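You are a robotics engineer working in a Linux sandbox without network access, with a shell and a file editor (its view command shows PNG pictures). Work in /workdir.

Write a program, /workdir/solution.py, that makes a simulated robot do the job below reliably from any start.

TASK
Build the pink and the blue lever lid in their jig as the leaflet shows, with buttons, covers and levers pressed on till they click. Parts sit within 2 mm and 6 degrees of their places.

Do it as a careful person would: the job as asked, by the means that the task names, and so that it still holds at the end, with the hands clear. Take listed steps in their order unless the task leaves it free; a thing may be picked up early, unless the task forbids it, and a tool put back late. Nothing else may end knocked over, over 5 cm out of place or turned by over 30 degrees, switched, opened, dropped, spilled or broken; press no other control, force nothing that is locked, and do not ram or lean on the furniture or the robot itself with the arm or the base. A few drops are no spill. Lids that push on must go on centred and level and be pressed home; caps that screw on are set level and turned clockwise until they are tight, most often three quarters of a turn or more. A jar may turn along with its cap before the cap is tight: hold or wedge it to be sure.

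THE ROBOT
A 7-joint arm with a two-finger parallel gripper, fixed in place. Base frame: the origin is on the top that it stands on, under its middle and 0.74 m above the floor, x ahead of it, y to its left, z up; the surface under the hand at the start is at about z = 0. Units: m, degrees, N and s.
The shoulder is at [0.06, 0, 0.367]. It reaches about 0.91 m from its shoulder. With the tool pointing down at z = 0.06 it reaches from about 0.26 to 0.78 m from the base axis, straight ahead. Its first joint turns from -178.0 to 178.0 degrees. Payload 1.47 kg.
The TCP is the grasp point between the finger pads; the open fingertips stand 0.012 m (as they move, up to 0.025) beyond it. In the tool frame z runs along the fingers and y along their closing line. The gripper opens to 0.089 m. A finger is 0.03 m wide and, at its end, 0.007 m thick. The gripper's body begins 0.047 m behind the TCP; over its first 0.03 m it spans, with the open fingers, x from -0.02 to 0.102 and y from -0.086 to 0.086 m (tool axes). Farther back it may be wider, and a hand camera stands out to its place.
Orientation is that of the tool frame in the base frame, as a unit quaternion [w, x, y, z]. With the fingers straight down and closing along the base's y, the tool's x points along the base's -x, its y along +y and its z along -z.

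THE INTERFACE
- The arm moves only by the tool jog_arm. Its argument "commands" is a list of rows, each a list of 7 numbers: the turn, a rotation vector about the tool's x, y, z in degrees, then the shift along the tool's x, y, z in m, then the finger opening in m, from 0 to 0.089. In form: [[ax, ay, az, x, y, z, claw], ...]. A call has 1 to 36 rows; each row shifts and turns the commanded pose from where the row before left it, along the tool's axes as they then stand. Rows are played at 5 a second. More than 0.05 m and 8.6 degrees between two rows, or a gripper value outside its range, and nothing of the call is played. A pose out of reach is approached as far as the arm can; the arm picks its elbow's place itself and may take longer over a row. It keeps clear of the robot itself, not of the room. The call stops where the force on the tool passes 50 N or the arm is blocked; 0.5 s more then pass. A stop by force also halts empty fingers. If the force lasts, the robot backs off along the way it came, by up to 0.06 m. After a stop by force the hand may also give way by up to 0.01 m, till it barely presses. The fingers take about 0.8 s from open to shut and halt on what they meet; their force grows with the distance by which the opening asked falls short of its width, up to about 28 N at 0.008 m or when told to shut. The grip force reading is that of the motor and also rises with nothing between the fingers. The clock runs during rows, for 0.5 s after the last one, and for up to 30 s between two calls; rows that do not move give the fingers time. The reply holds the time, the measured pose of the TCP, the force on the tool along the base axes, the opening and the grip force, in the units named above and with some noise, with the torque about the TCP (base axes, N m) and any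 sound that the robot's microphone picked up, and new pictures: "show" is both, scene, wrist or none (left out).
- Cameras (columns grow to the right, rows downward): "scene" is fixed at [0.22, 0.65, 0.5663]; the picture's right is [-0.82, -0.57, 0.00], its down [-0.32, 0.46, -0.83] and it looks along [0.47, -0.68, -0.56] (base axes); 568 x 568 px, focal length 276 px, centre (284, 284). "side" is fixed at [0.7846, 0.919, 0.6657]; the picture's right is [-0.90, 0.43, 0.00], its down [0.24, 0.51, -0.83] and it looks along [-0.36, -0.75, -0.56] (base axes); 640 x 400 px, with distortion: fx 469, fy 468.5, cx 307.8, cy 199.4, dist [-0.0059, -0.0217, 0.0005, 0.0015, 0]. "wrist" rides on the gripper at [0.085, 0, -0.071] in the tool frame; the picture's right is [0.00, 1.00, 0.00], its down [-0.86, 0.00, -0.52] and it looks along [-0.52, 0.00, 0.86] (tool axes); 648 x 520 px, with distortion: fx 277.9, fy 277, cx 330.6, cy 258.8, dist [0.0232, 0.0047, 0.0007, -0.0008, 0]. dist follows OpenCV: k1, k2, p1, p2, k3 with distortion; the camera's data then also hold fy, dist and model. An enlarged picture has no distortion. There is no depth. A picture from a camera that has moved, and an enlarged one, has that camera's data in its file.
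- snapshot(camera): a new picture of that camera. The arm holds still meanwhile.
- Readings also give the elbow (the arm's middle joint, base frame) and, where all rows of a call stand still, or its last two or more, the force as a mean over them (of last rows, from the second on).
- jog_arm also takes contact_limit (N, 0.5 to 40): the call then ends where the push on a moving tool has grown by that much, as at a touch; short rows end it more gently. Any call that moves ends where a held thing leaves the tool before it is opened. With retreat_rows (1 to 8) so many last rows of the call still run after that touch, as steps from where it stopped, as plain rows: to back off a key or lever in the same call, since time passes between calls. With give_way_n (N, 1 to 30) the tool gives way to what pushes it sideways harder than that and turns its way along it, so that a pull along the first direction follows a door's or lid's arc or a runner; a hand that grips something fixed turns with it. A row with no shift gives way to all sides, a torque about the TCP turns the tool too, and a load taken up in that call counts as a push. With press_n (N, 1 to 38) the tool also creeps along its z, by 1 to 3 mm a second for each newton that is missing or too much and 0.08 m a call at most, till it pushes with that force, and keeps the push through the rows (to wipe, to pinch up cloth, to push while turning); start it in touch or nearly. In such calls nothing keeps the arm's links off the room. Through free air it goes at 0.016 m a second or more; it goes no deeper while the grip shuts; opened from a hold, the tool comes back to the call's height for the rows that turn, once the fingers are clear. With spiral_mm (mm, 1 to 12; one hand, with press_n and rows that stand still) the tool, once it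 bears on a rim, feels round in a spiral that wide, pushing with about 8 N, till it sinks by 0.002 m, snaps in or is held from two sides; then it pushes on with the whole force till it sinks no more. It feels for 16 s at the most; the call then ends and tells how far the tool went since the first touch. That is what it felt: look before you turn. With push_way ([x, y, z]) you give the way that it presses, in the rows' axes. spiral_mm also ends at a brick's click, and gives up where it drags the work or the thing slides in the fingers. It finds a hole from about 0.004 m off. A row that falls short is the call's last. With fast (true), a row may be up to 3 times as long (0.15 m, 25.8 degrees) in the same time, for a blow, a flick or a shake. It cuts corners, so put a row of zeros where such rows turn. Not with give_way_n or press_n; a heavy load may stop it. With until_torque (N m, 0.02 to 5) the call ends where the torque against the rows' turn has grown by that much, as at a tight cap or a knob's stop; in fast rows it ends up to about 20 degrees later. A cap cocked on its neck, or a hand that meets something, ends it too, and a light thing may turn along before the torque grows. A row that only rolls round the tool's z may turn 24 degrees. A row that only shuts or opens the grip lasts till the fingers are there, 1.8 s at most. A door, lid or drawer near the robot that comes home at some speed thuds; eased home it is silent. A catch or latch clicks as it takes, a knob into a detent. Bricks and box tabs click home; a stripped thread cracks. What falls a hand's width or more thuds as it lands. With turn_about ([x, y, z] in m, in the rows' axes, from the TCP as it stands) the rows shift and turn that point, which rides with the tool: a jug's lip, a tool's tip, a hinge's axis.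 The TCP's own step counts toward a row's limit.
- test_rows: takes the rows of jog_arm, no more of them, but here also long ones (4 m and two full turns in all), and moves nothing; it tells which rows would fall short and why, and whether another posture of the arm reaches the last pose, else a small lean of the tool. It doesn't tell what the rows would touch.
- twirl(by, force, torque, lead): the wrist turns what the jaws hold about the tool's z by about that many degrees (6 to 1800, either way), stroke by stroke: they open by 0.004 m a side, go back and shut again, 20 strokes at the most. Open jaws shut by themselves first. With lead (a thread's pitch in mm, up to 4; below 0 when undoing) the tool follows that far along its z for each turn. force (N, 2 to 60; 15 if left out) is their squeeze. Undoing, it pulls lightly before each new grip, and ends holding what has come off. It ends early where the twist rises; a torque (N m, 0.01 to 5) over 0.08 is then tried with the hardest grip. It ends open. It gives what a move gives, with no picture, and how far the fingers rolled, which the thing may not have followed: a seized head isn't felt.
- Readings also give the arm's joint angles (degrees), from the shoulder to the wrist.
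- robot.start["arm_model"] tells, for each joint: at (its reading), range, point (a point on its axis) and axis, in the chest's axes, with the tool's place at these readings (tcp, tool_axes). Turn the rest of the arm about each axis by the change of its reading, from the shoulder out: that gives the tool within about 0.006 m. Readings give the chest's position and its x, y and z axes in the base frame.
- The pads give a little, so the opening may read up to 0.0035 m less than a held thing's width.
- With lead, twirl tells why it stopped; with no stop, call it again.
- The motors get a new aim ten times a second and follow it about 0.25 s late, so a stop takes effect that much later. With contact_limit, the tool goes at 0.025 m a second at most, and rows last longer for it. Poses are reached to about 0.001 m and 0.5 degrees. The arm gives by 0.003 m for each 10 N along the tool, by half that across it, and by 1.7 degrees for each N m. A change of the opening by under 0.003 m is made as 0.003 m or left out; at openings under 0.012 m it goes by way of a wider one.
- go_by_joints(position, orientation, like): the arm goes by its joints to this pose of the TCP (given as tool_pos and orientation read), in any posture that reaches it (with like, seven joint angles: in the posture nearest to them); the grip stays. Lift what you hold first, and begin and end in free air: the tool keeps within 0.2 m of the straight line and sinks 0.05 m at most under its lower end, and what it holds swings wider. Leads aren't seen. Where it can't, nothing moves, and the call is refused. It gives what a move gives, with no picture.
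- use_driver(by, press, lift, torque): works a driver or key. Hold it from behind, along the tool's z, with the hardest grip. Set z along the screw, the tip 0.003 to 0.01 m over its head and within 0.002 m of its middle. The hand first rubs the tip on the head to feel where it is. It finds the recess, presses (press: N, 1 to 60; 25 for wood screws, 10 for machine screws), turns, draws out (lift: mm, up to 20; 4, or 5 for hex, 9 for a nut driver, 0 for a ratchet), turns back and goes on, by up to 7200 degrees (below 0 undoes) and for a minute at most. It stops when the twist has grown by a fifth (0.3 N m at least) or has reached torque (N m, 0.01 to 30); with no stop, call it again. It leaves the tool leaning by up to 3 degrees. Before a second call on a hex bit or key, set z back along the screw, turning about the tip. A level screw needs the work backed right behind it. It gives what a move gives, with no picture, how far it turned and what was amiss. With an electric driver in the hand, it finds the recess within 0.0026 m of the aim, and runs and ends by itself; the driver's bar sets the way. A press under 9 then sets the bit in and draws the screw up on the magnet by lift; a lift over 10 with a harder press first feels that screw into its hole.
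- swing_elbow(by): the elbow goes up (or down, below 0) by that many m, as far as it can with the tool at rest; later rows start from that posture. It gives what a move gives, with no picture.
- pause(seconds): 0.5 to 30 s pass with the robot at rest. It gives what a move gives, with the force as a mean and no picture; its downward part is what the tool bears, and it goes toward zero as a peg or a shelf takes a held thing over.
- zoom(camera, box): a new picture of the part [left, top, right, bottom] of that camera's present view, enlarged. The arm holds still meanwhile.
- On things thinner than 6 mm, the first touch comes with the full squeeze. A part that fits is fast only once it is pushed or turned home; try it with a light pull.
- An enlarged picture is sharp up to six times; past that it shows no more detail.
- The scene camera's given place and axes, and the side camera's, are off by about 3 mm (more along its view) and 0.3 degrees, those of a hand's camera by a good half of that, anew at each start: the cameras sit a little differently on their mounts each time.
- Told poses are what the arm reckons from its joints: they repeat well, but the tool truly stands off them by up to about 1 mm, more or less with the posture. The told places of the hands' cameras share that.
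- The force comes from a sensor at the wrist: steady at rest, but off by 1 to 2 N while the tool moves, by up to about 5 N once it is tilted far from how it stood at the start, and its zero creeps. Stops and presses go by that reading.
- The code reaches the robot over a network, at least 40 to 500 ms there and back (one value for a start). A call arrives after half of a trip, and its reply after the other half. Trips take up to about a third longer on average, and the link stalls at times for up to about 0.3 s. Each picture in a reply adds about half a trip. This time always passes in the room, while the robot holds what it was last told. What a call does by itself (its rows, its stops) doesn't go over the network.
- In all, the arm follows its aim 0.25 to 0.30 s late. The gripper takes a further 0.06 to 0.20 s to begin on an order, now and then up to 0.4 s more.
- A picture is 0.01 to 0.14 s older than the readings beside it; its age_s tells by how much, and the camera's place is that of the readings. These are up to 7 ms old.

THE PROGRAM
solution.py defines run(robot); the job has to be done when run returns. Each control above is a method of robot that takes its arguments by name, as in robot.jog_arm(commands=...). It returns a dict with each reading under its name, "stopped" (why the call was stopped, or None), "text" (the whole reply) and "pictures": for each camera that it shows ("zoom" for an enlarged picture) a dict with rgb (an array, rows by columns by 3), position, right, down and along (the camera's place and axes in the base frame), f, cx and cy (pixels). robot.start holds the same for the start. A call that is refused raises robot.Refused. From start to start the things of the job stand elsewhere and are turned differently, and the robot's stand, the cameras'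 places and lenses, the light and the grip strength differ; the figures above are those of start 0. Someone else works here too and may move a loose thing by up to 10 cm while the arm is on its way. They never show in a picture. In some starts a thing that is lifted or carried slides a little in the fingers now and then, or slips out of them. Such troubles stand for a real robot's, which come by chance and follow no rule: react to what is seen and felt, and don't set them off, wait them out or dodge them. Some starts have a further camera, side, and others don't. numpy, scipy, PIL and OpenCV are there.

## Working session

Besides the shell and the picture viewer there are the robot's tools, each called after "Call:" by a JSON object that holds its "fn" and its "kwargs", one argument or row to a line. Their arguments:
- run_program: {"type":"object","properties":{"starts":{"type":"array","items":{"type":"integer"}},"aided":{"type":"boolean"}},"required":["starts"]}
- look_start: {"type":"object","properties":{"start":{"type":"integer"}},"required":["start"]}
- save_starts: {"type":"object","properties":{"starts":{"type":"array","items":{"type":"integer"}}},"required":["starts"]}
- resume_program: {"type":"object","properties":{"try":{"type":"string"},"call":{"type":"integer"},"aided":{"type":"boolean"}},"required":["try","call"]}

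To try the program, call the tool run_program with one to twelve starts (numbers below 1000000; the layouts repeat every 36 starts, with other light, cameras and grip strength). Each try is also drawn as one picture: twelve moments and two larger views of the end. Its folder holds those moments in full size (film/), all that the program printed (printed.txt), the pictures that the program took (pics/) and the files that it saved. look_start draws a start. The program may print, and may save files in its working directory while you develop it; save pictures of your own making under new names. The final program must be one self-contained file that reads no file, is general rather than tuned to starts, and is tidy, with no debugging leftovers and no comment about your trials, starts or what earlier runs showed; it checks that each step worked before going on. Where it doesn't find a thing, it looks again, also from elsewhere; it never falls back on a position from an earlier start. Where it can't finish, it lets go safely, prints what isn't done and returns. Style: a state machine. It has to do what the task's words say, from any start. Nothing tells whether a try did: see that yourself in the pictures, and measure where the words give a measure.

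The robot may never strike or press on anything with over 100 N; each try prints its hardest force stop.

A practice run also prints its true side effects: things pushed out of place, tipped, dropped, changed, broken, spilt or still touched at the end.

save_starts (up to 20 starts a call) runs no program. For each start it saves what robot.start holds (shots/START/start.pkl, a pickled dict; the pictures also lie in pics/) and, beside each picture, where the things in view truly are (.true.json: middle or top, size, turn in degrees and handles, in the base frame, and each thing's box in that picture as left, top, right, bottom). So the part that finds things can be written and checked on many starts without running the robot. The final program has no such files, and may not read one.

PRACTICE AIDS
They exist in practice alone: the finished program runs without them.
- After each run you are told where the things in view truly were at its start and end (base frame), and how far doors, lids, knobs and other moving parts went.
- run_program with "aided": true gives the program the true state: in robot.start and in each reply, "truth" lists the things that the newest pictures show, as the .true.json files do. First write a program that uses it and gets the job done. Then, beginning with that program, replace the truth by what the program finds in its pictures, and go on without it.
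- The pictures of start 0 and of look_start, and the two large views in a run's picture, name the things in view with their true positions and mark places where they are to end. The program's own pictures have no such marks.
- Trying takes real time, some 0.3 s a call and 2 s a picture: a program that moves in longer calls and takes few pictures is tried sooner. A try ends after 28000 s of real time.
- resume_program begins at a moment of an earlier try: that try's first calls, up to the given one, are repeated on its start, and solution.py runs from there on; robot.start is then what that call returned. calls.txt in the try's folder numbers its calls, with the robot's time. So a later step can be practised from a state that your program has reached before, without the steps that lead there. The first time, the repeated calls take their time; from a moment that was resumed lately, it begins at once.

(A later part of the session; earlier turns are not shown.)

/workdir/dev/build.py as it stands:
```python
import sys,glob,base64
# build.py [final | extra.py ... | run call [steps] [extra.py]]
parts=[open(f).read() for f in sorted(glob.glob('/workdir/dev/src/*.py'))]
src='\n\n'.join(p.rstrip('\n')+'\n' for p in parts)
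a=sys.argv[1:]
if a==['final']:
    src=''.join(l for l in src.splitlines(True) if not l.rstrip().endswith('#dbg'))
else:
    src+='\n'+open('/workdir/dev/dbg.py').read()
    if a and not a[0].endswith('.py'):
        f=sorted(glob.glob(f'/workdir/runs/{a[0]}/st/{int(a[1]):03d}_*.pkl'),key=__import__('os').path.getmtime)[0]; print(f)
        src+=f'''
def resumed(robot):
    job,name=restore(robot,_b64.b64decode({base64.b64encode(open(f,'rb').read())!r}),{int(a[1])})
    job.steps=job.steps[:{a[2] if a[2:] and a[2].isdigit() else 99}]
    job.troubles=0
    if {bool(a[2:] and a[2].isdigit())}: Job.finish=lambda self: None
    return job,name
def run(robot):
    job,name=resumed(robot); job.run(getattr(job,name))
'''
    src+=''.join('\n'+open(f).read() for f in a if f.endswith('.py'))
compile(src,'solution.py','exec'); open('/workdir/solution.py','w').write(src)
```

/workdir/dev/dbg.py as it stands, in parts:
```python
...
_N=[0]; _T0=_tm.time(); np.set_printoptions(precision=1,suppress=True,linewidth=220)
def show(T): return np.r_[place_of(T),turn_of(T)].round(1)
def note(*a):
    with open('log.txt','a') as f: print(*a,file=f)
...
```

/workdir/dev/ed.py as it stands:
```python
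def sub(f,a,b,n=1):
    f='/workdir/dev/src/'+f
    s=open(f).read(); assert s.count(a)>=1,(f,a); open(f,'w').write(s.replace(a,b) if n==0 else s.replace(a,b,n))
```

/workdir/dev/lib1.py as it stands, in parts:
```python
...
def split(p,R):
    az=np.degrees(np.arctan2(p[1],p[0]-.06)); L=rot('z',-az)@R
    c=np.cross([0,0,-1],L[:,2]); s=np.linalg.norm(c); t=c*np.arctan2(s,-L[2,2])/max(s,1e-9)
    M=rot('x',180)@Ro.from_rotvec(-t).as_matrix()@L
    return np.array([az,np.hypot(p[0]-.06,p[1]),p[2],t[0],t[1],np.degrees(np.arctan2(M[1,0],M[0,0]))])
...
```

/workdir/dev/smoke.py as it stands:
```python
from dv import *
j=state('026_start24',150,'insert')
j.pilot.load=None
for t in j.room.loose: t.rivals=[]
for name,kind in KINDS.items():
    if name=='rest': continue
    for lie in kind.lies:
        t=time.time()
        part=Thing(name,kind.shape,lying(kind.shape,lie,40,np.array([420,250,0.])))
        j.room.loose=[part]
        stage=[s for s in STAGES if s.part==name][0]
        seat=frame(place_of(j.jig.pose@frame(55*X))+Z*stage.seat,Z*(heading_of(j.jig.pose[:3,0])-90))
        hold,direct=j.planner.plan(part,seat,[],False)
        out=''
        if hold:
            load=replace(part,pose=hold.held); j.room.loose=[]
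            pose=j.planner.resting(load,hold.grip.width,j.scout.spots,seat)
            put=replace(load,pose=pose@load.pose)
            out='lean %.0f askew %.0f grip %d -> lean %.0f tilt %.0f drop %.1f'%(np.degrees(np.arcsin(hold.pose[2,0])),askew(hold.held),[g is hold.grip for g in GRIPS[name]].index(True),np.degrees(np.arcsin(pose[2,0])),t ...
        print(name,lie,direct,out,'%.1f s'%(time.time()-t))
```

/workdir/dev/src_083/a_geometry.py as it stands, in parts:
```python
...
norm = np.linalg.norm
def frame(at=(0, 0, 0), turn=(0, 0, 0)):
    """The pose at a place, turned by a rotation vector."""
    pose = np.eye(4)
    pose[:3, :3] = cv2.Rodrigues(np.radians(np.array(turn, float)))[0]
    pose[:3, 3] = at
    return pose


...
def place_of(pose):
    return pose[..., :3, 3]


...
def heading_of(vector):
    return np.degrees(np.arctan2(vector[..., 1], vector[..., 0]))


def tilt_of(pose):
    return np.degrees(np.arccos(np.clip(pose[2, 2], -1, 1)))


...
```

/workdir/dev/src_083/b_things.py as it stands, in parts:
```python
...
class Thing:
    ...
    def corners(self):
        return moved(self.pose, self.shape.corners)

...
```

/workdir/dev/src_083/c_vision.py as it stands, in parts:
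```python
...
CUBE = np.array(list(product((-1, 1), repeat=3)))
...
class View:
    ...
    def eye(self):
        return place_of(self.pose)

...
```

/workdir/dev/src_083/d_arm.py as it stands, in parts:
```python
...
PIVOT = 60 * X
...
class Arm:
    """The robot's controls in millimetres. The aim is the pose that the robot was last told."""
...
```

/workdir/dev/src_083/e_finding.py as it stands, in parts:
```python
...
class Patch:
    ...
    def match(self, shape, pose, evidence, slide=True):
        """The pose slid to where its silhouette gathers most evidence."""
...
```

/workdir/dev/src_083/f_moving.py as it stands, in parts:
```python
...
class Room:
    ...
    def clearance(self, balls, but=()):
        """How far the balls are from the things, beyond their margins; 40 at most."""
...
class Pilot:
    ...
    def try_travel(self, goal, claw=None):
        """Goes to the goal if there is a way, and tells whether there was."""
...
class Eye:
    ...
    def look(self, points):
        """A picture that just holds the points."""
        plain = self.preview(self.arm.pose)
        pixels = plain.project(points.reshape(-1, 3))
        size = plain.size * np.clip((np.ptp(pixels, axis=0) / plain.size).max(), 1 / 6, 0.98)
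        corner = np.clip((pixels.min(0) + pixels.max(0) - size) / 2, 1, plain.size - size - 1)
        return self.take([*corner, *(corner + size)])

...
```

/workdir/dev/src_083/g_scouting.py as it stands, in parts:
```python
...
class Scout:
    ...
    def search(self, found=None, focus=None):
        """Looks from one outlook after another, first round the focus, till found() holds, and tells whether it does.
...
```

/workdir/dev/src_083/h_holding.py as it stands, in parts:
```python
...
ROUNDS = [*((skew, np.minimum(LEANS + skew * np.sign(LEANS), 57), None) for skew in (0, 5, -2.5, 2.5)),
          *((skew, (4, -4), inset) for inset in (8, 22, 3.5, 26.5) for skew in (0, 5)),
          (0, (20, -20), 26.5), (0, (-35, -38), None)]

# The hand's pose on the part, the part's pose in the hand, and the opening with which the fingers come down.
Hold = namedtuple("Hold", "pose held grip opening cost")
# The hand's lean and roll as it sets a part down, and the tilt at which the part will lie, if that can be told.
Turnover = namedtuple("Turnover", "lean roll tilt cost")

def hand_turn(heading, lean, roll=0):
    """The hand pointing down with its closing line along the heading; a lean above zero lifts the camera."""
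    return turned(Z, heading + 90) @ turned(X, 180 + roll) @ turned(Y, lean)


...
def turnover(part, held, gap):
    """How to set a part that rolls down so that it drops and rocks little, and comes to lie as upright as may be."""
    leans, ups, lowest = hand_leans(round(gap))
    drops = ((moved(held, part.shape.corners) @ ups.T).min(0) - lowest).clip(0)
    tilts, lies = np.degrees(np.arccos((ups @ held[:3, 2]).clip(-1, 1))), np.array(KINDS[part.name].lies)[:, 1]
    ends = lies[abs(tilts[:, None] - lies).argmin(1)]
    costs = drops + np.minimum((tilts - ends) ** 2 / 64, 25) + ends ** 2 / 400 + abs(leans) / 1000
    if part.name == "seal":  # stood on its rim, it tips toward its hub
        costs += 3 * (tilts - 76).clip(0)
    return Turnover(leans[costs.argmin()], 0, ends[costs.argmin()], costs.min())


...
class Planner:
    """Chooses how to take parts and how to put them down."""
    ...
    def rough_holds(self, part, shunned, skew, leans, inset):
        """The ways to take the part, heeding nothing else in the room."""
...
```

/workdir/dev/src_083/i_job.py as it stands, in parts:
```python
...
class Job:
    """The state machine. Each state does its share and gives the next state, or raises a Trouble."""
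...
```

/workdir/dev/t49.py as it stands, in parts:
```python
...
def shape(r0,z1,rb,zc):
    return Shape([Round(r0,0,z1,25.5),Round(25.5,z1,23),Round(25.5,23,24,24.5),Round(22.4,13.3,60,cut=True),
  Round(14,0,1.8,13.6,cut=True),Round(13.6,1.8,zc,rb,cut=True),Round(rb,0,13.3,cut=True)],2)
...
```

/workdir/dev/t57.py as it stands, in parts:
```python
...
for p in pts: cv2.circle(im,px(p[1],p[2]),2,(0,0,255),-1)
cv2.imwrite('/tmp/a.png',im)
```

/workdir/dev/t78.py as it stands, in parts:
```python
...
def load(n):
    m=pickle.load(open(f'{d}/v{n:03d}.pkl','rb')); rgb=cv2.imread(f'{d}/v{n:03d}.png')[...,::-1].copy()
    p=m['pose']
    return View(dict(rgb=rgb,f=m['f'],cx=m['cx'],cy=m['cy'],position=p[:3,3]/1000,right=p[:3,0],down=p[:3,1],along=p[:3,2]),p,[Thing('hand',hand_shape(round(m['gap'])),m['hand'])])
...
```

```bash
cd /workdir/dev; cp /workdir/solution.py /workdir/dev/final_085.py; python3 build.py; python3 smoke.py | wc -l; cat lg.sh; cat x_toss.py; sed -n 1,80p dbg.py
```

```text
40
#!/bin/bash
# lg.sh run from to [width]
grep -v '^   t' /workdir/runs/$1/log.txt | awk -v a="$2" -v b="$3" '$0~a{f=1} $0~b{if(f&&n++>0||f&&$0!~a)exit} f' | sed -e 's/  */ /g' -e 's/\[ /[/g' | awk '/^ view/{v=$2;next} {if(v){printf "v%s ",v;v=""} print}' | cut -c1-${4:-170}
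_next_carry = Job.carry
_FL={}; _R=np.random.default_rng()
def carry(self):
    key=(self.stage.part,self.colour); _FL[key]=_FL.get(key,0)+1
    if _FL[key]>2 or self.attempts or key[0] in ('valve','seal'): return _next_carry(self)
    arm=self.arm; spots=self.scout.spots
    loc=moved(inverse(self.scout.leaflet.pose),spots); spots=spots[(abs(norm(spots-PIVOT,axis=1)-480)<150)&(norm(spots-self.jig.middle,axis=1)<330)&(loc[:,1]<480)&(loc[:,1]>180)]
    for spot in _R.permutation(spots):
        if self.room.clearance(np.array([[*(spot+10*Z),70]]),[self.room.table])<=0: continue
        pose=frame(spot+Z*_R.uniform(70,110))@hand_turn(heading_of(spot-PIVOT)-90+_R.uniform(-90,90),_R.uniform(-40,50),_R.uniform(-15,15))
        if self.pilot.try_travel(pose): break
    else: return _next_carry(self)
    arm.play(line(arm.aim,frame(30*compass(_R.uniform(0,360)))@arm.aim,_R.uniform(4,12)),min(89,self.hold.grip.width+25))
    self.pilot.load=None; self.last_place=place_of(pose); self.set_downs=self.troubles=0; note('FLIPPED',*key,place_of(pose))
    return self.choose
Job.carry=carry
import pickle as _pk, time as _tm
_N=[0]; _T0=_tm.time(); np.set_printoptions(precision=1,suppress=True,linewidth=220)
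def show(T): return np.r_[place_of(T),turn_of(T)].round(1)
def note(*a):
    with open('log.txt','a') as f: print(*a,file=f)
def trace(arm,r):
    note('   t%.1f'%r.get('time',0),polar(arm.pose).round(1),'J',arm.joints.round(0),'F',arm.force.round(1),'g%.1f'%arm.gap,r.get('heard',''),r['stopped'] or '', 'REACH' if 'reach' in r['text'] else '')
def keep(view,arm):
    _N[0]+=1; note('   view',_N[0])
    cv2.imwrite('v%03d.png'%_N[0],view.rgb[...,::-1])
    _pk.dump(dict(f=view.focal,cx=view.centre[0]+.5,cy=view.centre[1]+.5,pose=view.pose,hand=arm.pose,gap=arm.gap),open('v%03d.pkl'%_N[0],'wb'))
import io as _io, base64 as _b64, zlib as _zl, os as _os
class Counted:
    def __init__(s,robot,n=0): s.robot,s.n,s.start,s.Refused=robot,n,robot.start,robot.Refused
    def __getattr__(s,name):
        def call(**k):
            s.n+=1; return getattr(s.robot,name)(**k)
        return call
class _P(_pk.Pickler):
    def persistent_id(s,o):
        if isinstance(o,Counted): return ('robot',)
        if isinstance(o,tuple) and o and o[0] is Trouble: return ('none',)
        if isinstance(o,(Shape,Kind)) or isinstance(o,type) and o.__name__ in globals() and o.__module__==Job.__module__:
            for k,v in globals().items():
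                if v is o: return ('g',k)
            if isinstance(o,Kind): return ('kind',o.name)
        if isinstance(o,Stage): return ('stage',o.part)
        if isinstance(o,Grip): return ('grip',*[(k,i) for k in GRIPS for i,g in enumerate(GRIPS[k]) if g is o][0])
        if isinstance(o,list) and o and isinstance(o[0],Outlook): return ('none',)
        if isinstance(o,np.ndarray) and o.size>1e5: return ('none',)
def snap(job,state):
    _os.makedirs('st',exist_ok=True)
    b=_io.BytesIO(); _P(b).dump((job,state.__name__,_N[0]))
    open('st/%03d_%s.pkl'%(job.robot.n,state.__name__),'wb').write(_zl.compress(b.getvalue()))
def restore(robot,blob,n):
    robot=Counted(robot,n)
    class U(_pk.Unpickler):
        def persistent_load(s,p):
            return {'robot':lambda:robot,'g':lambda:globals()[p[1]],'kind':lambda:KINDS[p[1]],'none':lambda:None,
                    'stage':lambda:[t for t in STAGES if t.part==p[1]][0],'grip':lambda:GRIPS[p[1]][p[2]]}[p[0]]()
    job,name,_N[0]=U(_io.BytesIO(_zl.decompress(blob))).load()
    job.__dict__.setdefault('presses',0)
    if job.scout: job.scout.outlooks=list(job.scout.find_outlooks()); job.scout.safe_spots=job.scout.spots[MID_BENCH.distance(moved(inverse(job.scout.leaflet.pose),job.scout.spots))<0]
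    return job,name
def run(robot):
    job=Job(Counted(robot)); job.run(job.find_bench)
```

Call:
{"fn": "run_program", "kwargs": {
  "starts": [174]
}}

```text
start 174: the program ran to its end; ended at 596 s after 442 calls; force stops 0; side effects: none; picture: runs/086_start174/film.png
truly, at the start (base frame, m): lid valve middle [0.504, -0.01, 0.023], turned -175.0 degrees; valve seal middle [0.69, 0.289, 0.006], turned -99.0 degrees; lid stopper middle [0.503, 0.12, 0.012], turned 139.0 degrees; valve spring middle [0.491, 0.305, 0.008], turned 134.0 degrees; lid valve middle [0.6, 0.051, 0.023], turned -145.0 degrees; valve seal middle [0.256, -0.183, 0.006], turned -75.0 degrees; lid stopper middle [0.335, -0.08, 0.012], turned -153.0 degrees; valve spring middle [0.295, -0.13, 0.008], turned -139.0 degrees; valve button middle [0.414, 0.233, 0.006], turned 103.0 degrees; lid cover middle [0.597, 0.163, 0.014], turned -57.0 degrees; lid lever middle [0.467, 0.193, 0.005], turned -142.0 degrees; valve button middle [0.285, -0.372, 0.006], turned -145.0 degrees; lid cover middle [0.349, -0.307, 0.014], turned 149.0 degrees; lid lever middle [0.396, -0.025, 0.005], turned -105.0 degrees
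truly, at the end (base frame, m): lid valve middle [0.41, 0.106, 0.035], turned -158.0 degrees; valve seal middle [0.333, 0.028, 0.022], turned -115.0 degrees; lid stopper middle [0.41, 0.107, 0.032], turned 140.0 degrees; valve spring middle [0.332, 0.029, 0.041], turned 113.0 degrees; lid valve middle [0.332, 0.028, 0.035], turned -136.0 degrees; valve seal middle [0.41, 0.106, 0.022], turned -19.0 degrees; lid stopper middle [0.332, 0.029, 0.032], turned -129.0 degrees; valve spring middle [0.409, 0.106, 0.041], turned -88.0 degrees; valve button middle [0.41, 0.106, 0.056], turned 89.0 degrees; lid cover middle [0.411, 0.105, 0.052], turned -45.0 degrees; lid lever middle [0.396, 0.12, 0.063], turned -45.0 degrees; valve button middle [0.332, 0.028, 0.056], turned -81.0 degrees; lid cover middle [0.334, 0.027, 0.052], turned -46.0 degrees; lid lever middle [0.319, 0.043, 0.063], turned -46.0 degrees; leaflet middle [0.593, -0.155, 0.133], turned -135.0 degrees
Both lids are built.
```

```bash
cd /workdir/dev; grep -n "^==\|button" ../runs/086_start174/log.txt | head -12 | cut -c1-150; ls ../runs/086_start174/st | grep choose | tr '\n' ' '; grep -n "#dbg" src/i_job.py | cut -c1-200; sed -n '/def examine/,/^    def [a-df-z]/p' src/g_scouting.py
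```

```text
26:  seen stopper pink [502.9 120.7   0.    0.    0.    0. ] (1920, 0.76, 1.0, 0.58) w1.5; valve pale [503.8  -9.4   0.    0.    0.    0. ] (1173, 1.0
46:  seen cover blue [ 350.8 -308.1   -0.     0.     0.   149.1] (2766, 0.81, 0.99, 0.64) w1.3; rest black [ 259.3 -246.2    0.     0.     0.   134.9]
67:  seen cover pink [595.8 164.1  -0.    0.    0.  -56.8] (3745, 0.92, 1.0, 0.71) w1.8 (old); rest black [684.  179.5   0.    0.    0.  -44.7] (1779,
364:STATE choose button pink 276 s call 209
365:plan button [413.8 232.2   0.    0.    0.    0. ] [ 33.3 423.2  27.4  -0.    0.  -33.3] open 28 cost 0.1 True
366:STATE approach button pink 276 s call 209
372:  seen button red [413.7 232.5   0.    0.    0.    0. ] (189, 0.89, 1.0, 0.69) w4.0; doubts [457. 191.]
373:plan button [413.7 232.5   0.    0.    0.    0. ] [ 33.3 423.3  27.4  -0.    0.  -33.3] open 28 cost 0.0 True
374:STATE grasp button pink 280 s call 214
379:STATE carry button pink 285 s call 217
382:STATE line_up button pink 289 s call 219
387:STATE insert button pink 291 s call 221
050_choose.pkl 069_choose.pkl 091_choose.pkl 115_choose.pkl 133_choose.pkl 151_choose.pkl 169_choose.pkl 191_choose.pkl 209_choose.pkl 240_choose.pkl 272_choose.pkl 306_choose.pkl 336_choose.pkl 373_choose.pkl 396_choose.pkl 42:            note('STATE', state.__name__, *((self.stage.part, self.colour) if self.steps else ()), '%.0f s' % (_tm.time() - _T0), 'call', self.robot.n)  #dbg
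43:            snap(self, state)  #dbg
48:                note('TROUBLE', trouble, '' if isinstance(trouble, Trouble) else __import__('traceback').format_exc())  #dbg
133:        note('leaflet', show(found.pose), found.support)  #dbg
174:        note('jig', show(found.pose), found.support, label_contrast(found.pose, views), show(inverse(mounts[0]) @ views[0].pose))  #dbg
224:        if self.hold:  #dbg
225:            note('plan', self.part.name, show(self.part.pose), polar(self.hold.pose), 'open', self.hold.opening, 'cost %.1f' % self.hold.cost, self.direct)  #dbg
266:        note('grasped', arm.gap, show(inverse(hold.pose) @ arm.pose))  #dbg
329:        note('held', (moved(inverse(arm.pose) @ found.pose, self.hold.grip.centre) - moved(load.pose, self.hold.grip.centre)).round(1), turn_of(inverse(arm.pose) @ found.pose @ inverse(load.pose))
338:        note('base', base.name, (place_of(seen.pose) - place_of(base.pose)).round(1), turn_of(inverse(base.pose) @ seen.pose), '%.2f' % seen.support)  #dbg
360:        note('insert', self.attempts, 'height %.1f' % self.height(), 'off', show(inverse(self.seat()) @ arm.pose @ load.pose))  #dbg
381:            note('rub at %.1f' % self.height())  #dbg
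389:        note('hook at %.1f' % (self.height(HOOK) - hooked), (moved(inverse(self.seat()) @ self.arm.pose @ self.pilot.load.pose, HOOK) - HOOK).round(1))  #dbg
401:            note('straightened', turn, self.skew(cover.pose, self.colour), arm.stopped, arm.force)  #dbg
410:        note('leaned', show(inverse(self.seat()) @ arm.pose @ held), stretch(arm.pose))  #dbg
427:        note('seated', show(inverse(seat) @ found.pose), '%.2f %d' % found[1:])  #dbg
450:        note('pressed', arm.clicks - self.clicks_before, 'force %.1f' % (arm.force[2] - idle[2]), show(inverse(touch) @ arm.pose)[:3])  #dbg
473:            note('last', colour, name, show(inverse(self.nest(colour)) @ found.pose), '%.2f' % found.support)  #dbg
    def examine(self, part):
        """The part as a close look from here shows it, or None."""
        self.room.loose.remove(part)
        view = self.eye.look_round(part.middle, part.shape.radius + 38)
        things = [] if part.perched else [thing for thing in self.register(view)[0] if thing in self.room.loose
                                          and (thing.name, thing.colour) == (part.name, part.colour)]
        found = min(things, key=lambda thing: norm(thing.middle - part.middle), default=None) or self.follow(part, view)
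        if found:
            found.examined, found.weight = True, max(found.weight, 1)
            found.tints += part.tints * found.stands_over(part.middle)
            if found.overlaps(part) and abs(tilt_of(found.pose) - tilt_of(part.pose)) > 45:
                found.rivals.append(lying(part.shape, turn_of(part.pose), 0, found.middle))
            if not found.perched and (found.name == "lever" or found.rivals or abs(tilt_of(found.pose) - 90) < 5):
                self.look_again(found, view)
        return found

    def follow(self, part, view):
```

```bash
cd /workdir/dev; cat > x_btn.py <<'EOF'
_next_carry = Job.carry; _next_set = Job.set_down
_FL=[0]; _R=np.random.default_rng(); _TOSSES=14
def carry(self):
    note('RESULT set_downs',self.set_downs,'troubles',self.troubles)
    _FL[0]+=1
    if _FL[0]>_TOSSES: return None
    arm=self.arm; spots=self.scout.safe_spots
    spots=spots[(abs(norm(spots-PIVOT,axis=1)-450)<130)&(norm(spots-self.jig.middle,axis=1)<330)]
    for spot in _R.permutation(spots):
        if self.room.clearance(np.array([[*(spot+10*Z),70]]),[self.room.table])<=0: continue
        pose=frame(spot+Z*_R.uniform(35,50))@hand_turn(heading_of(spot-PIVOT)-90+_R.uniform(-90,90),_R.uniform(48,55),_R.uniform(-10,10))
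        if self.pilot.try_travel(pose): break
    else: return _next_carry(self)
    arm.grip(self.hold.grip.width+25)
    self.pilot.load=None; self.last_place=place_of(pose); self.set_downs=self.troubles=0; self.shunned=[]; note('FLIPPED',place_of(pose))
    self.room.loose=[t for t in self.room.loose if t.name!='button'] if 0 else self.room.loose
    return self.choose
Job.carry=carry
_next_cand=Job.candidates
def candidates(self):
    parts=_next_cand(self)
    if not hasattr(self,'other'): self.other=parts[-1].middle
    return [p for p in parts if norm(p.middle-self.other)>10]
Job.candidates=candidates
_grip=Arm.grip
def grip(self,claw):
    job=_JOB[0]
    if job and job.pilot.load is not None and claw>0:
        held=replace(job.pilot.load,pose=self.pose@job.pilot.load.pose)
        job.eye.look((held.corners+8*CUBE[:,None]).reshape(-1,3))
        note('RELEASE view',_N[0],'tilt %.0f low %.1f lean %.0f gap %.1f'%(tilt_of(held.pose),held.corners[:,2].min(),np.degrees(np.arcsin(self.pose[2,0])),self.gap),'stopped',bool(self.stopped),'held',show(job.pilot.load.pose))
    _grip(self,claw)
Arm.grip=grip
_JOB=[None]
def run(robot):
    job,name=resumed(robot); _JOB[0]=job; job.run(getattr(job,name))
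EOF
python3 build.py 086_start174 209 x_btn.py
```

```text
/workdir/runs/086_start174/st/209_next_step.pkl
```

Call:
{"fn": "resume_program", "kwargs": {
  "try": "086_start174",
  "call": 208
}}

```text
start 174: the program ran to its end; ended at 847 s after 384 calls; force stops 0; side effects: none; picture: runs/087_start174/film.png
truly, at the start (base frame, m): lid valve middle [0.504, -0.01, 0.023], turned -175.0 degrees; valve seal middle [0.69, 0.289, 0.006], turned -99.0 degrees; lid stopper middle [0.503, 0.12, 0.012], turned 139.0 degrees; valve spring middle [0.491, 0.305, 0.008], turned 134.0 degrees; lid valve middle [0.6, 0.051, 0.023], turned -145.0 degrees; valve seal middle [0.256, -0.183, 0.006], turned -75.0 degrees; lid stopper middle [0.335, -0.08, 0.012], turned -153.0 degrees; valve spring middle [0.295, -0.13, 0.008], turned -139.0 degrees; valve button middle [0.414, 0.233, 0.006], turned 103.0 degrees; lid cover middle [0.597, 0.163, 0.014], turned -57.0 degrees; lid lever middle [0.467, 0.193, 0.005], turned -142.0 degrees; valve button middle [0.285, -0.372, 0.006], turned -145.0 degrees; lid cover middle [0.349, -0.307, 0.014], turned 149.0 degrees; lid lever middle [0.396, -0.025, 0.005], turned -105.0 degrees
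truly, at the end (base frame, m): lid valve middle [0.411, 0.106, 0.035], turned -158.0 degrees; valve seal middle [0.333, 0.028, 0.022], turned -113.0 degrees; lid stopper middle [0.411, 0.106, 0.032], turned 144.0 degrees; valve spring middle [0.334, 0.028, 0.041], turned 114.0 degrees; lid valve middle [0.333, 0.028, 0.035], turned -134.0 degrees; valve seal middle [0.411, 0.106, 0.022], turned -19.0 degrees; lid stopper middle [0.333, 0.028, 0.032], turned -127.0 degrees; valve spring middle [0.412, 0.106, 0.041], turned -86.0 degrees; valve button middle [0.331, 0.372, 0.007], turned 55.0 degrees; lid cover middle [0.597, 0.163, 0.014], turned -57.0 degrees; lid lever middle [0.467, 0.193, 0.005], turned -142.0 degrees; valve button middle [0.285, -0.372, 0.006], turned -145.0 degrees; lid cover middle [0.349, -0.307, 0.014], turned 149.0 degrees; lid lever middle [0.396, -0.025, 0.005], turned -105.0 degrees
button of the pink lid: the fingers did not close on it
button of the pink lid: it is no longer where it was
button of the pink lid: it cannot be taken in a way that leads to its seat
button of the pink lid: it cannot be taken in a way that leads to its seat
button of the pink lid: it cannot be taken in a way that leads to its seat
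button of the pink lid: it cannot be taken in a way that leads to its seat
button of the pink lid: it cannot be taken in a way that leads to its seat
Not done: button of the pink lid, button of the blue lid, cover of the pink lid, cover of the blue lid, lever of the pink lid, lever of the blue lid
```

```bash
cd /workdir; grep -E "^(RESULT|FLIPPED|RELEASE|plan|  way|grasped|TROUBLE)" runs/087_start174/log.txt | sed -e 's/  */ /g' -e 's/\[ /[/g' -e 's/Turnover//' -e 's/np.[a-z0-9]*//g' | awk '/^plan/{p=$0;next} {if(p){print p;p=""} print}' | cut -c1-140 | head -90
```

```text
plan button [413.7 232.5 0. 0. 0. 0. ] [33.3 423.3 27.4 -0. 0. -33.3] open 28 cost 0.0 True
grasped 13.700000000000001 [0.1 0. 0.3 -0.1 0. -0. ]
RESULT set_downs 0 troubles 0
RELEASE view 40 tilt 54 low 20.0 lean 53 gap 13.7 stopped False held [-0.1 0. 27.1 -179.9 -0. 0. ]
FLIPPED [366.3 282.3 41.4]
plan button [392.4 275.1 7. 126.7 1.3 -126.7] [40.1 426.9 33. -17.6 -21.8 141.1] open 28 cost 33.8 False
grasped 14.0 [-0.2 -0.3 0.7 0.2 0.1 -0. ]
 way (lean=(50), roll=0, tilt=(0), cost=(18.714987664198805))
RELEASE view 44 tilt 12 low 15.6 lean 50 gap 14.0 stopped False held [7.1 -0. 25.1 154.1 0.2 92.8]
plan button [385.8 261.4 11. -0. 180. 0. ] [38.4 406.8 28.9 11.2 -54.9 11.6] open 28 cost 59.0 False
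grasped 13.700000000000001 [-0.4 0.1 0.6 0.3 -0.1 -0.1]
 way (lean=(-19), roll=0, tilt=(90), cost=(28.991329946759436))
RELEASE view 49 tilt 105 low 4.3 lean -19 gap 13.7 stopped False held [-8.2 -0. 18.6 62.2 -29.3 -117.3]
plan button [344.3 229.5 7. 39.7 83.5 -39.7] [38. 365.4 33. 28. 0.6 91.1] open 28 cost 35.2 False
grasped 14.0 [-0.4 0.1 0.5 0.1 -0.1 -0.1]
 way (lean=(-39), roll=0, tilt=(0), cost=(20.10629068598698))
RELEASE view 54 tilt 23 low 10.7 lean -39 gap 14.0 stopped False held [-6.5 -0. 25.3 0. -117.9 0.2]
plan button [327.4 241.6 11. 0. 180. -0. ] [41.5 349.9 28.9 17.7 -53.1 18.5] open 28 cost 67.4 False
grasped 14.0 [-0.4 -0.3 0.1 -0. 0.2 0.3]
 way (lean=(-18), roll=0, tilt=(90), cost=(28.566587888785097))
RELEASE view 63 tilt 106 low 3.8 lean -18 gap 14.0 stopped False held [-8.3 -0. 19. 58. -33.6 -108.9]
plan button [314. 206.7 7. 40.5 83.2 -40.5] [38.1 327.4 33. 28. -0. 90. ] open 28 cost 35.2 False
grasped 0.0 [-0.4 -0.3 0.5 0.1 -0.1 0.2]
TROUBLE the fingers did not close on it 
plan button [314. 206.7 7. 40.5 83.2 -40.5] [38.2 327.4 28.9 -0. -0. 89.9] open 28 cost 38.8 False
TROUBLE it is no longer where it was 
plan button [287.4 141. 7. -119.2 15.8 119.2] [32.7 263.8 28.9 -0. 0. -47.8] open 28 cost 38.3 False
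grasped 13.700000000000001 [-0.2 -0.2 0.5 -0.1 0.1 -0.2]
 way (lean=(0), roll=0, tilt=(90), cost=(20.250259093914014))
RELEASE view 75 tilt 90 low -0.2 lean -0 gap 13.7 stopped False held [5.7 0. 21.4 0.2 -90.1 0.1]
plan button [326.7 193.6 7. -95.9 47.2 95.9] [37. 329.4 33. -28. -0.3 -89.4] open 28 cost 35.2 False
grasped 13.700000000000001 [-0.3 -0.3 -0. -0. -0. -0. ]
 way (lean=(-39), roll=0, tilt=(0), cost=(19.729784623285326))
RELEASE view 80 tilt 23 low 10.4 lean -39 gap 13.7 stopped False held [-6.6 0. 25.8 0. -118. -0. ]
plan button [302.4 236.5 7. 106. 35.5 -106. ] [44.4 336.1 31.8 -1.8 -13.9 -7.4] open 28 cost 36.9 False
grasped 14.0 [-0.3 -0.1 -0.5 -0. 0.2 -0. ]
 way (lean=(14), roll=0, tilt=(90), cost=(20.26444683529627))
RELEASE view 85 tilt 90 low -0.0 lean 14 gap 14.0 stopped False held [-3.3 0. 25.2 0. -104.2 0. ]
TROUBLE it cannot be taken in a way that leads to its seat 
plan button [305.8 215.8 7. -99. 43.9 99. ] [42.3 327.1 33. -28. 0.1 -90.1] open 28 cost 35.2 False
grasped 14.0 [0.1 -0.7 -0. 0. 0.2 -0.3]
 way (lean=(-39), roll=0, tilt=(0), cost=(19.90188979155901))
RELEASE view 90 tilt 23 low 10.8 lean -39 gap 14.0 stopped False held [-7.1 -0. 25.8 0.2 -118.2 0.2]
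TROUBLE it cannot be taken in a way that leads to its seat 
plan button [275. 243. 7. -42. 82.7 42. ] [48.6 330.4 33. -2.6 27.9 5.3] open 28 cost 33.3 False
grasped 14.0 [0.2 0.3 0.3 -0.2 -0. -0.1]
 way (lean=(50), roll=0, tilt=(0), cost=(18.11788755404611))
RELEASE view 95 tilt 12 low 14.9 lean 50 gap 14.0 stopped False held [6.7 0. 25.5 -154.1 -0. -92.6]
TROUBLE it cannot be taken in a way that leads to its seat 
plan button [306.7 332.8 7. -20. 88.4 20. ] [53.1 419.6 33. 12.9 24.8 -27.5] open 28 cost 33.3 False
grasped 13.700000000000001 [0.8 -0.6 -0. 0.1 -0.1 0. ]
 way (lean=(50), roll=0, tilt=(0), cost=(17.462429489048695))
RELEASE view 100 tilt 12 low 14.4 lean 50 gap 13.7 stopped False held [6.2 -0. 25.8 154.3 0. 92.5]
TROUBLE it cannot be taken in a way that leads to its seat 
plan button [320.7 364.6 11. 0. 180. -0. ] [55.8 451.1 28.9 -53.9 15.2 -105.8] open 28 cost 59.0 False
grasped 13.700000000000001 [-0.2 -0.1 0.5 -0.1 -0. 0. ]
 way (lean=(-18), roll=0, tilt=(90), cost=(29.052945761419473))
RELEASE view 105 tilt 106 low 3.9 lean -18 gap 13.7 stopped False held [-8.4 -0. 18.6 -62.4 -29.2 117.4]
TROUBLE it cannot be taken in a way that leads to its seat 
```

```bash
cd /workdir; python3 - <<'EOF'
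import cv2,numpy as np
ims=[]
for v in (43,44,45,48,49,50, 53,54,55,79,80,81, 89,90,91,94,95,96):
    im=cv2.imread(f'runs/087_start174/v{v:03d}.png'); h,w=im.shape[:2]; k=250/max(h,w); im=cv2.resize(im,None,fx=k,fy=k,interpolation=cv2.INTER_AREA)
    c=np.zeros((205,250,3),np.uint8); im=im[:205]; c[:im.shape[0],:im.shape[1]]=im; cv2.putText(c,str(v),(3,14),0,0.5,(0,255,255),1); ims.append(c)
cv2.imwrite('/tmp/a.png',np.vstack([np.hstack(ims[i:i+6]) for i in range(0,18,6)]))
EOF
```

```text
(no output)
```

View /tmp/a.png

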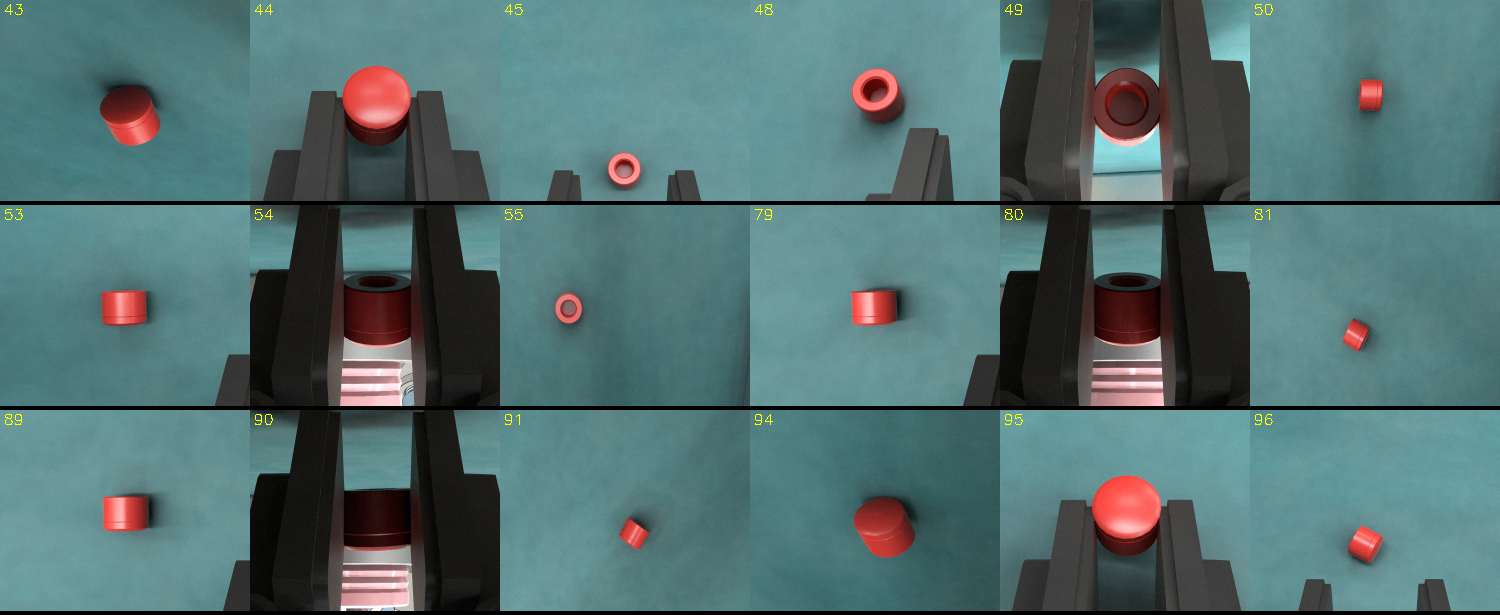

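```bash
cd /workdir; cat > dev/ways.py <<'EOF'
import glob,re,sys,collections,numpy as np
from scipy.spatial.transform import Rotation as R
T=collections.defaultdict(list)
for f in sorted(glob.glob('/workdir/runs/*/log.txt')):
    if int(f.split('/')[3][:3])<int(sys.argv[1]): continue
    last=None;way=None
    for l in open(f):
        if l.startswith('plan '):
            m=re.match(r'plan (\w+) \[(.*?)\] \[(.*?)\]',l)
            if not m: continue
            p=np.array(m[2].split(),float);h=np.array(m[3].split(),float); tilt=np.degrees(np.arccos(np.clip(R.from_rotvec(p[3:],degrees=True).as_matrix()[2,2],-1,1)))
            last=(m[1],tilt,np.hypot(h[3],h[4]))
        elif l.startswith('  way') and last:
            m=re.search(r'lean=(?:np.\w+\()?(-?[\d.]+).*tilt=(?:np.\w+\()?(\w+).*cost=(?:np.\w+\()?([\d.]+)',l)
            if m and m[2]!='None': way=(last,float(m[1]),int(m[2]),float(m[3]))
        elif l.startswith('STATE grasp') and way:
            (n,t0,pl),lean,t,c=way; way=None
            if n==last[0] and t0>45: T[(n,round(t0/45)*45,t,round(pl/7)*7,round(lean/10)*10,round(c/3)*3)].append(round(last[1]/45)*45)
        elif l.startswith('FLIPPED'): way=None
for k in sorted(T):
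    if k[0] in sys.argv[2:]: print('%s from %d to %d pick %d lean %d cost %d'%k,dict(collections.Counter(T[k])))
EOF
python3 dev/ways.py 30 button spring | head -70
```

```text
button from 90 to 0 pick 28 lean -40 cost 21 {90: 5, 0: 1, 180: 2}
button from 90 to 0 pick 28 lean 50 cost 18 {180: 7, 90: 5}
button from 90 to 0 pick 42 lean -40 cost 15 {90: 5, 180: 1}
button from 90 to 0 pick 49 lean -20 cost 12 {0: 2, 90: 9}
button from 90 to 0 pick 56 lean -20 cost 9 {0: 21, 90: 1}
button from 90 to 90 pick 0 lean 0 cost 21 {90: 1}
button from 90 to 90 pick 14 lean -10 cost 21 {90: 5}
button from 90 to 90 pick 14 lean 10 cost 21 {90: 2}
button from 90 to 90 pick 28 lean 0 cost 21 {90: 2}
button from 90 to 90 pick 28 lean 30 cost 21 {90: 3}
button from 180 to 90 pick 28 lean 50 cost 39 {90: 1}
button from 180 to 90 pick 42 lean -40 cost 33 {90: 1, 0: 2}
button from 180 to 90 pick 56 lean -20 cost 27 {90: 3}
button from 180 to 90 pick 56 lean -20 cost 30 {90: 9, 180: 1}
spring from 90 to 0 pick 28 lean -40 cost 15 {0: 1}
spring from 90 to 0 pick 28 lean 40 cost 9 {0: 1}
spring from 90 to 0 pick 28 lean 50 cost 12 {90: 3, 0: 4}
spring from 90 to 0 pick 28 lean 50 cost 15 {90: 4, 0: 4}
spring from 90 to 0 pick 42 lean -40 cost 12 {90: 4, 0: 1}
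spring from 90 to 0 pick 49 lean -30 cost 9 {0: 1}
spring from 90 to 0 pick 49 lean -20 cost 6 {0: 2}
spring from 90 to 0 pick 49 lean -20 cost 9 {0: 9}
spring from 90 to 0 pick 56 lean -20 cost 6 {0: 23, 90: 1}
spring from 90 to 90 pick 7 lean 0 cost 21 {90: 1}
spring from 90 to 90 pick 14 lean -10 cost 21 {0: 1}
spring from 90 to 90 pick 28 lean 0 cost 21 {90: 1}
spring from 180 to 0 pick 14 lean 0 cost 0 {0: 1}
```

```bash
cd /workdir; python3 dev/ways.py 40 valve seal stopper cover | head -40; grep -n "rough_holds\|ROUNDS\|LEANS" dev/src/*.py | cut -c1-140
```

```text
cover from 90 to 0 pick 56 lean -30 cost 0 {0: 4}
seal from 90 to 0 pick 14 lean 60 cost 15 {180: 1}
seal from 90 to 0 pick 28 lean 60 cost 24 {0: 1}
seal from 90 to 0 pick 56 lean -30 cost 18 {0: 1}
seal from 90 to 0 pick 56 lean -10 cost 9 {0: 1}
seal from 180 to 90 pick 28 lean 60 cost 78 {0: 1}
seal from 180 to 90 pick 28 lean 60 cost 87 {180: 2}
seal from 180 to 90 pick 28 lean 60 cost 90 {180: 3}
seal from 180 to 90 pick 56 lean -50 cost 45 {180: 4}
seal from 180 to 90 pick 56 lean -50 cost 48 {180: 9, 0: 3}
seal from 180 to 90 pick 56 lean -50 cost 51 {0: 23, 180: 7}
seal from 180 to 90 pick 56 lean -40 cost 24 {180: 1}
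seal from 180 to 90 pick 56 lean -40 cost 27 {180: 1, 90: 1}
seal from 180 to 90 pick 56 lean -30 cost 21 {180: 12}
seal from 180 to 90 pick 56 lean -20 cost 21 {180: 5}
seal from 180 to 90 pick 56 lean -20 cost 24 {180: 6}
stopper from 45 to 0 pick 28 lean 20 cost 0 {0: 1}
stopper from 90 to 0 pick 28 lean 50 cost 0 {0: 1}
stopper from 90 to 0 pick 28 lean 50 cost 3 {0: 2}
stopper from 90 to 0 pick 42 lean -40 cost 3 {0: 1}
stopper from 90 to 0 pick 56 lean -30 cost 0 {0: 6}
stopper from 90 to 90 pick 42 lean 40 cost 21 {90: 1}
stopper from 180 to 90 pick 28 lean 60 cost 21 {90: 3}
stopper from 180 to 90 pick 42 lean -40 cost 21 {90: 1}
stopper from 180 to 90 pick 56 lean -30 cost 21 {90: 3}
valve from 90 to 0 pick 14 lean 60 cost 24 {0: 1}
valve from 90 to 0 pick 28 lean -50 cost 18 {0: 1}
valve from 90 to 0 pick 28 lean 60 cost 0 {0: 1}
valve from 90 to 0 pick 28 lean 60 cost 9 {0: 5}
valve from 90 to 0 pick 28 lean 60 cost 24 {0: 1}
valve from 90 to 0 pick 42 lean -50 cost 9 {0: 1}
valve from 90 to 0 pick 56 lean -30 cost 15 {0: 1}
dev/src/h_holding.py:26:LEANS = np.array([0, 14, -14, 28, -28, 40, 50, 56])
dev/src/h_holding.py:27:ROUNDS = [*((skew, np.minimum(LEANS + skew * np.sign(LEANS), 57), None) for skew in (0, 5, -2.5, 2.5)),
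dev/src/h_holding.py:95:    def rough_holds(self, part, shunned, skew, leans, inset):
dev/src/h_holding.py:135:        for ways in ROUNDS:
dev/src/h_holding.py:136:            rough, waiting = sorted(self.rough_holds(part, shunned, *ways), key=lambda hold: -hold.cost), []
```

```bash
cd /workdir/dev; python3 - <<'EOF'
from ed import sub
sub('h_holding.py', '''          (0, (20, -20), 26.5), (0, (-35, -38), None)]
''', '''          (0, (20, -20), 26.5), (0, (-35, -38), None)]
# These parts tumble when they drop. Held near an edge of the pads, a lying one can be stood up without a drop.
TUMBLERS = ("button", "spring")
EDGEWISE = (5, -5), 24
''')
sub('h_holding.py', '''    if part.name == "seal":  # stood on its rim, it tips toward its hub
''', '''    if part.name in TUMBLERS:
        costs += 2 * (drops - 3).clip(0) * (ends == 0)
    if part.name == "seal":  # stood on its rim, it tips toward its hub
''')
sub('h_holding.py', '''        for ways in ROUNDS:
            rough, waiting = sorted(self.rough_holds(part, shunned, *ways), key=lambda hold: -hold.cost), []
''', '''        for skew, leans, inset in ROUNDS:
            rough, waiting = list(self.rough_holds(part, shunned, skew, leans, inset)), []
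            if inset is None and part.name in TUMBLERS and abs(tilt_of(part.pose) - 90) < 15:
                rough += self.rough_holds(part, shunned, skew, *EDGEWISE)
            rough.sort(key=lambda hold: -hold.cost)
''')
EOF
cat > bl.sh <<'EOF'
#!/bin/bash
grep -E "^(RESULT|FLIPPED|RELEASE|plan|TROUBLE|STATE grasp)" /workdir/runs/$1/log.txt | python3 -c "
import sys,re,numpy as np
from scipy.spatial.transform import Rotation as R
o='';skip=False
for l in sys.stdin:
    if l.startswith('plan'):
        m=re.match(r'plan (\w+) \[(.*?)\] \[(.*?)\]',l);p=np.array(m[2].split(),float);h=np.array(m[3].split(),float)
        t=np.degrees(np.arccos(np.clip(R.from_rotvec(p[3:],degrees=True).as_matrix()[2,2],-1,1)));pl=np.hypot(h[3],h[4])
    elif l.startswith('STATE'): o+=' <%.0f> pick%.0f'%(t,pl); skip=False
    elif l.startswith('RELEASE') and not skip: w=l.split(); o+=' (t%s d%s l%s)'%(w[4],w[6],w[8])
    elif l.startswith('TROUBLE'): o+=' !'+l[8:30].strip()
    elif l.startswith('RESULT'): print(o,'=>',l.split()[2]);o='';skip=True
print(o)"
EOF
chmod +x bl.sh; python3 build.py; python3 smoke.py | wc -l; python3 build.py 086_start174 209 x_btn.py
```

```text
40
/workdir/runs/086_start174/st/209_next_step.pkl
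```

Call:
{"fn": "resume_program", "kwargs": {
  "try": "086_start174",
  "call": 208
}}

```text
start 174: the program ran to its end; ended at 1454 s after 852 calls; force stops 0; side effects: lev button pink is still touched; picture: runs/088_start174/film.png
truly, at the start (base frame, m): lid valve middle [0.504, -0.01, 0.023], turned -175.0 degrees; valve seal middle [0.69, 0.289, 0.006], turned -99.0 degrees; lid stopper middle [0.503, 0.12, 0.012], turned 139.0 degrees; valve spring middle [0.491, 0.305, 0.008], turned 134.0 degrees; lid valve middle [0.6, 0.051, 0.023], turned -145.0 degrees; valve seal middle [0.256, -0.183, 0.006], turned -75.0 degrees; lid stopper middle [0.335, -0.08, 0.012], turned -153.0 degrees; valve spring middle [0.295, -0.13, 0.008], turned -139.0 degrees; valve button middle [0.414, 0.233, 0.006], turned 103.0 degrees; lid cover middle [0.597, 0.163, 0.014], turned -57.0 degrees; lid lever middle [0.467, 0.193, 0.005], turned -142.0 degrees; valve button middle [0.285, -0.372, 0.006], turned -145.0 degrees; lid cover middle [0.349, -0.307, 0.014], turned 149.0 degrees; lid lever middle [0.396, -0.025, 0.005], turned -105.0 degrees
truly, at the end (base frame, m): lid valve middle [0.411, 0.106, 0.035], turned -158.0 degrees; lid stopper middle [0.411, 0.106, 0.032], turned 144.0 degrees; valve spring middle [0.334, 0.028, 0.041], turned 114.0 degrees; lid valve middle [0.333, 0.028, 0.035], turned -134.0 degrees; lid stopper middle [0.333, 0.028, 0.032], turned -127.0 degrees; valve spring middle [0.412, 0.106, 0.041], turned -86.0 degrees; valve button middle [0.447, 0.288, 0.065], turned 172.0 degrees; lid cover middle [0.597, 0.163, 0.014], turned -57.0 degrees; lid lever middle [0.467, 0.193, 0.005], turned -142.0 degrees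; valve button middle [0.285, -0.372, 0.006], turned -145.0 degrees; lid cover middle [0.349, -0.307, 0.014], turned 149.0 degrees; lid lever middle [0.396, -0.025, 0.005], turned -105.0 degrees
button of the pink lid: the fingers did not close on it
button of the pink lid: it is no longer where it was
```

```bash
cd /workdir/dev; ./bl.sh 088_start174 | cut -c1-260
```

```text
 <0> pick0 => 0
 <180> pick56 (t106 d3.8 l-18) <90> pick56 (t21 d1.9 l-13) <0> pick0 => 2
 <90> pick56 (t21 d2.0 l-13) <0> pick0 => 1
 <90> pick5 !the fingers did not cl !it is no longer where <90> pick50 (t23 d2.6 l-17) <0> pick0 => 1
 <90> pick56 (t21 d2.2 l-13) <0> pick0 => 1
 <180> pick56 (t106 d4.3 l-18) <90> pick56 (t20 d2.1 l-14) <0> pick0 => 2
 <180> pick56 (t106 d3.9 l-18) <90> pick56 (t20 d2.4 l-14) <0> pick0 => 2
 <180> pick28 (t100 d15.1 l52) <0> pick0 => 1
 <180> pick56 (t106 d3.9 l-18) <90> pick50 (t25 d1.7 l-15) <0> pick0 => 2
 <90> pick50 (t25 d2.0 l-15) <0> pick0 => 1
 <90> pick56 (t20 d2.2 l-14) <0> pick0 => 1
 <0> pick0 => 0
 <90> pick5 (t30 d-0.3 l55) <0> pick0 => 1
 <90> pick5 (t30 d0.4 l55) <0> pick0 => 1
 <180> pick56 (t106 d4.7 l-18) <90> pick50 (t25 d2.1 l-15) <0> pick0 => 2
```

```bash
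cd /workdir/dev; grep -n -B3 -A14 "TROUBLE the fingers" ../runs/088_start174/log.txt | grep -E "plan|TROUBLE|grasped" | cut -c1-140; grep -A40 "TROUBLE it is no longer" ../runs/088_start174/log.txt | grep -m1 "^plan" | cut -c1-120
cat > x_edge.py <<'EOF'
_rh=Planner.rough_holds
def rough_holds(self,part,shunned,skew,leans,inset):
    for h in _rh(self,part,shunned,skew,leans,inset): yield h._replace(cost=h.cost-12*(inset==24))
Planner.rough_holds=rough_holds
EOF
grep "STATE choose" ../runs/083_start146/log.txt | grep -E "spring|button"; grep "STATE choose" ../runs/083_start149/log.txt | grep -E "spring|button"
```

```text
256-grasped 0.0 [ 0.4  0.8  0.3  0.1  0.1 -0.1]
259:TROUBLE the fingers did not close on it 
263-plan button [514.6 366.6   7.  -66.1  71.3  66.1] [  39.3  588.2   33.   -20.3   19.3 -133.6] open 28 cost 38.4 False
271-TROUBLE it is no longer where it was 
plan button [473.7 309.9   7.  -69.3  69.2  69.3] [  38.1  525.7   31.5  -39.4   30.8 -128. ] open 28 cost 28.6 False
STATE choose spring pink 486 s call 265
STATE choose spring blue 508 s call 283
STATE choose spring blue 517 s call 293
STATE choose spring blue 530 s call 307
STATE choose button pink 560 s call 327
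STATE choose button blue 603 s call 358
STATE choose spring pink 384 s call 184
STATE choose spring blue 408 s call 207
STATE choose button pink 437 s call 229
STATE choose button blue 474 s call 260
STATE choose button blue 480 s call 267
STATE choose button blue 641 s call 378
STATE choose button blue 666 s call 401
```

```bash
cd /workdir/dev; python3 build.py 083_start149 184 x_btn.py x_edge.py
```

```text
/workdir/runs/083_start149/st/184_next_step.pkl
```

Call:
{"fn": "resume_program", "kwargs": {
  "try": "083_start149",
  "call": 183
}}

```text
start 149: the program ran to its end; ended at 1191 s after 633 calls; force stops 0; side effects: lev spring blue is still touched; picture: runs/089_start149/film.png
truly, at the start (base frame, m): lid valve middle [0.365, 0.22, 0.023], turned 42.0 degrees; valve seal middle [0.536, 0.145, 0.006], turned -20.0 degrees; lid stopper middle [0.398, -0.064, 0.012], turned 55.0 degrees; valve spring middle [0.452, -0.007, 0.008], turned 163.0 degrees; lid valve middle [0.173, -0.104, 0.023], turned -86.0 degrees; valve seal middle [0.336, -0.027, 0.006], turned 8.0 degrees; lid stopper middle [0.29, -0.141, 0.012], turned -13.0 degrees; lid cover middle [0.607, 0.375, 0.014], turned 110.0 degrees; lid lever middle [0.479, 0.379, 0.01], turned -58.0 degrees; lid cover middle [0.448, 0.092, 0.014], turned -17.0 degrees; lid lever middle [0.192, -0.321, 0.005], turned -147.0 degrees; leaflet middle [0.522, -0.155, 0.133], turned -135.0 degrees
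truly, at the end (base frame, m): lid valve middle [0.339, 0.105, 0.035], turned 28.0 degrees; valve seal middle [0.262, 0.029, 0.022], turned -25.0 degrees; lid stopper middle [0.339, 0.106, 0.032], turned 91.0 degrees; valve spring middle [0.452, -0.007, 0.008], turned 163.0 degrees; lid valve middle [0.262, 0.029, 0.035], turned -42.0 degrees; valve seal middle [0.339, 0.105, 0.022], turned 34.0 degrees; lid stopper middle [0.262, 0.029, 0.032], turned 22.0 degrees; valve spring middle [0.357, 0.318, 0.068], turned -133.0 degrees; valve button middle [0.493, 0.349, 0.006], turned -165.0 degrees; lid cover middle [0.607, 0.375, 0.014], turned 110.0 degrees; lid lever middle [0.479, 0.379, 0.01], turned -58.0 degrees; lid cover middle [0.448, 0.092, 0.014], turned -17.0 degrees; lid lever middle [0.192, -0.321, 0.005], turned -147.0 degrees
spring of the pink lid: the fingers met something on their way down
```

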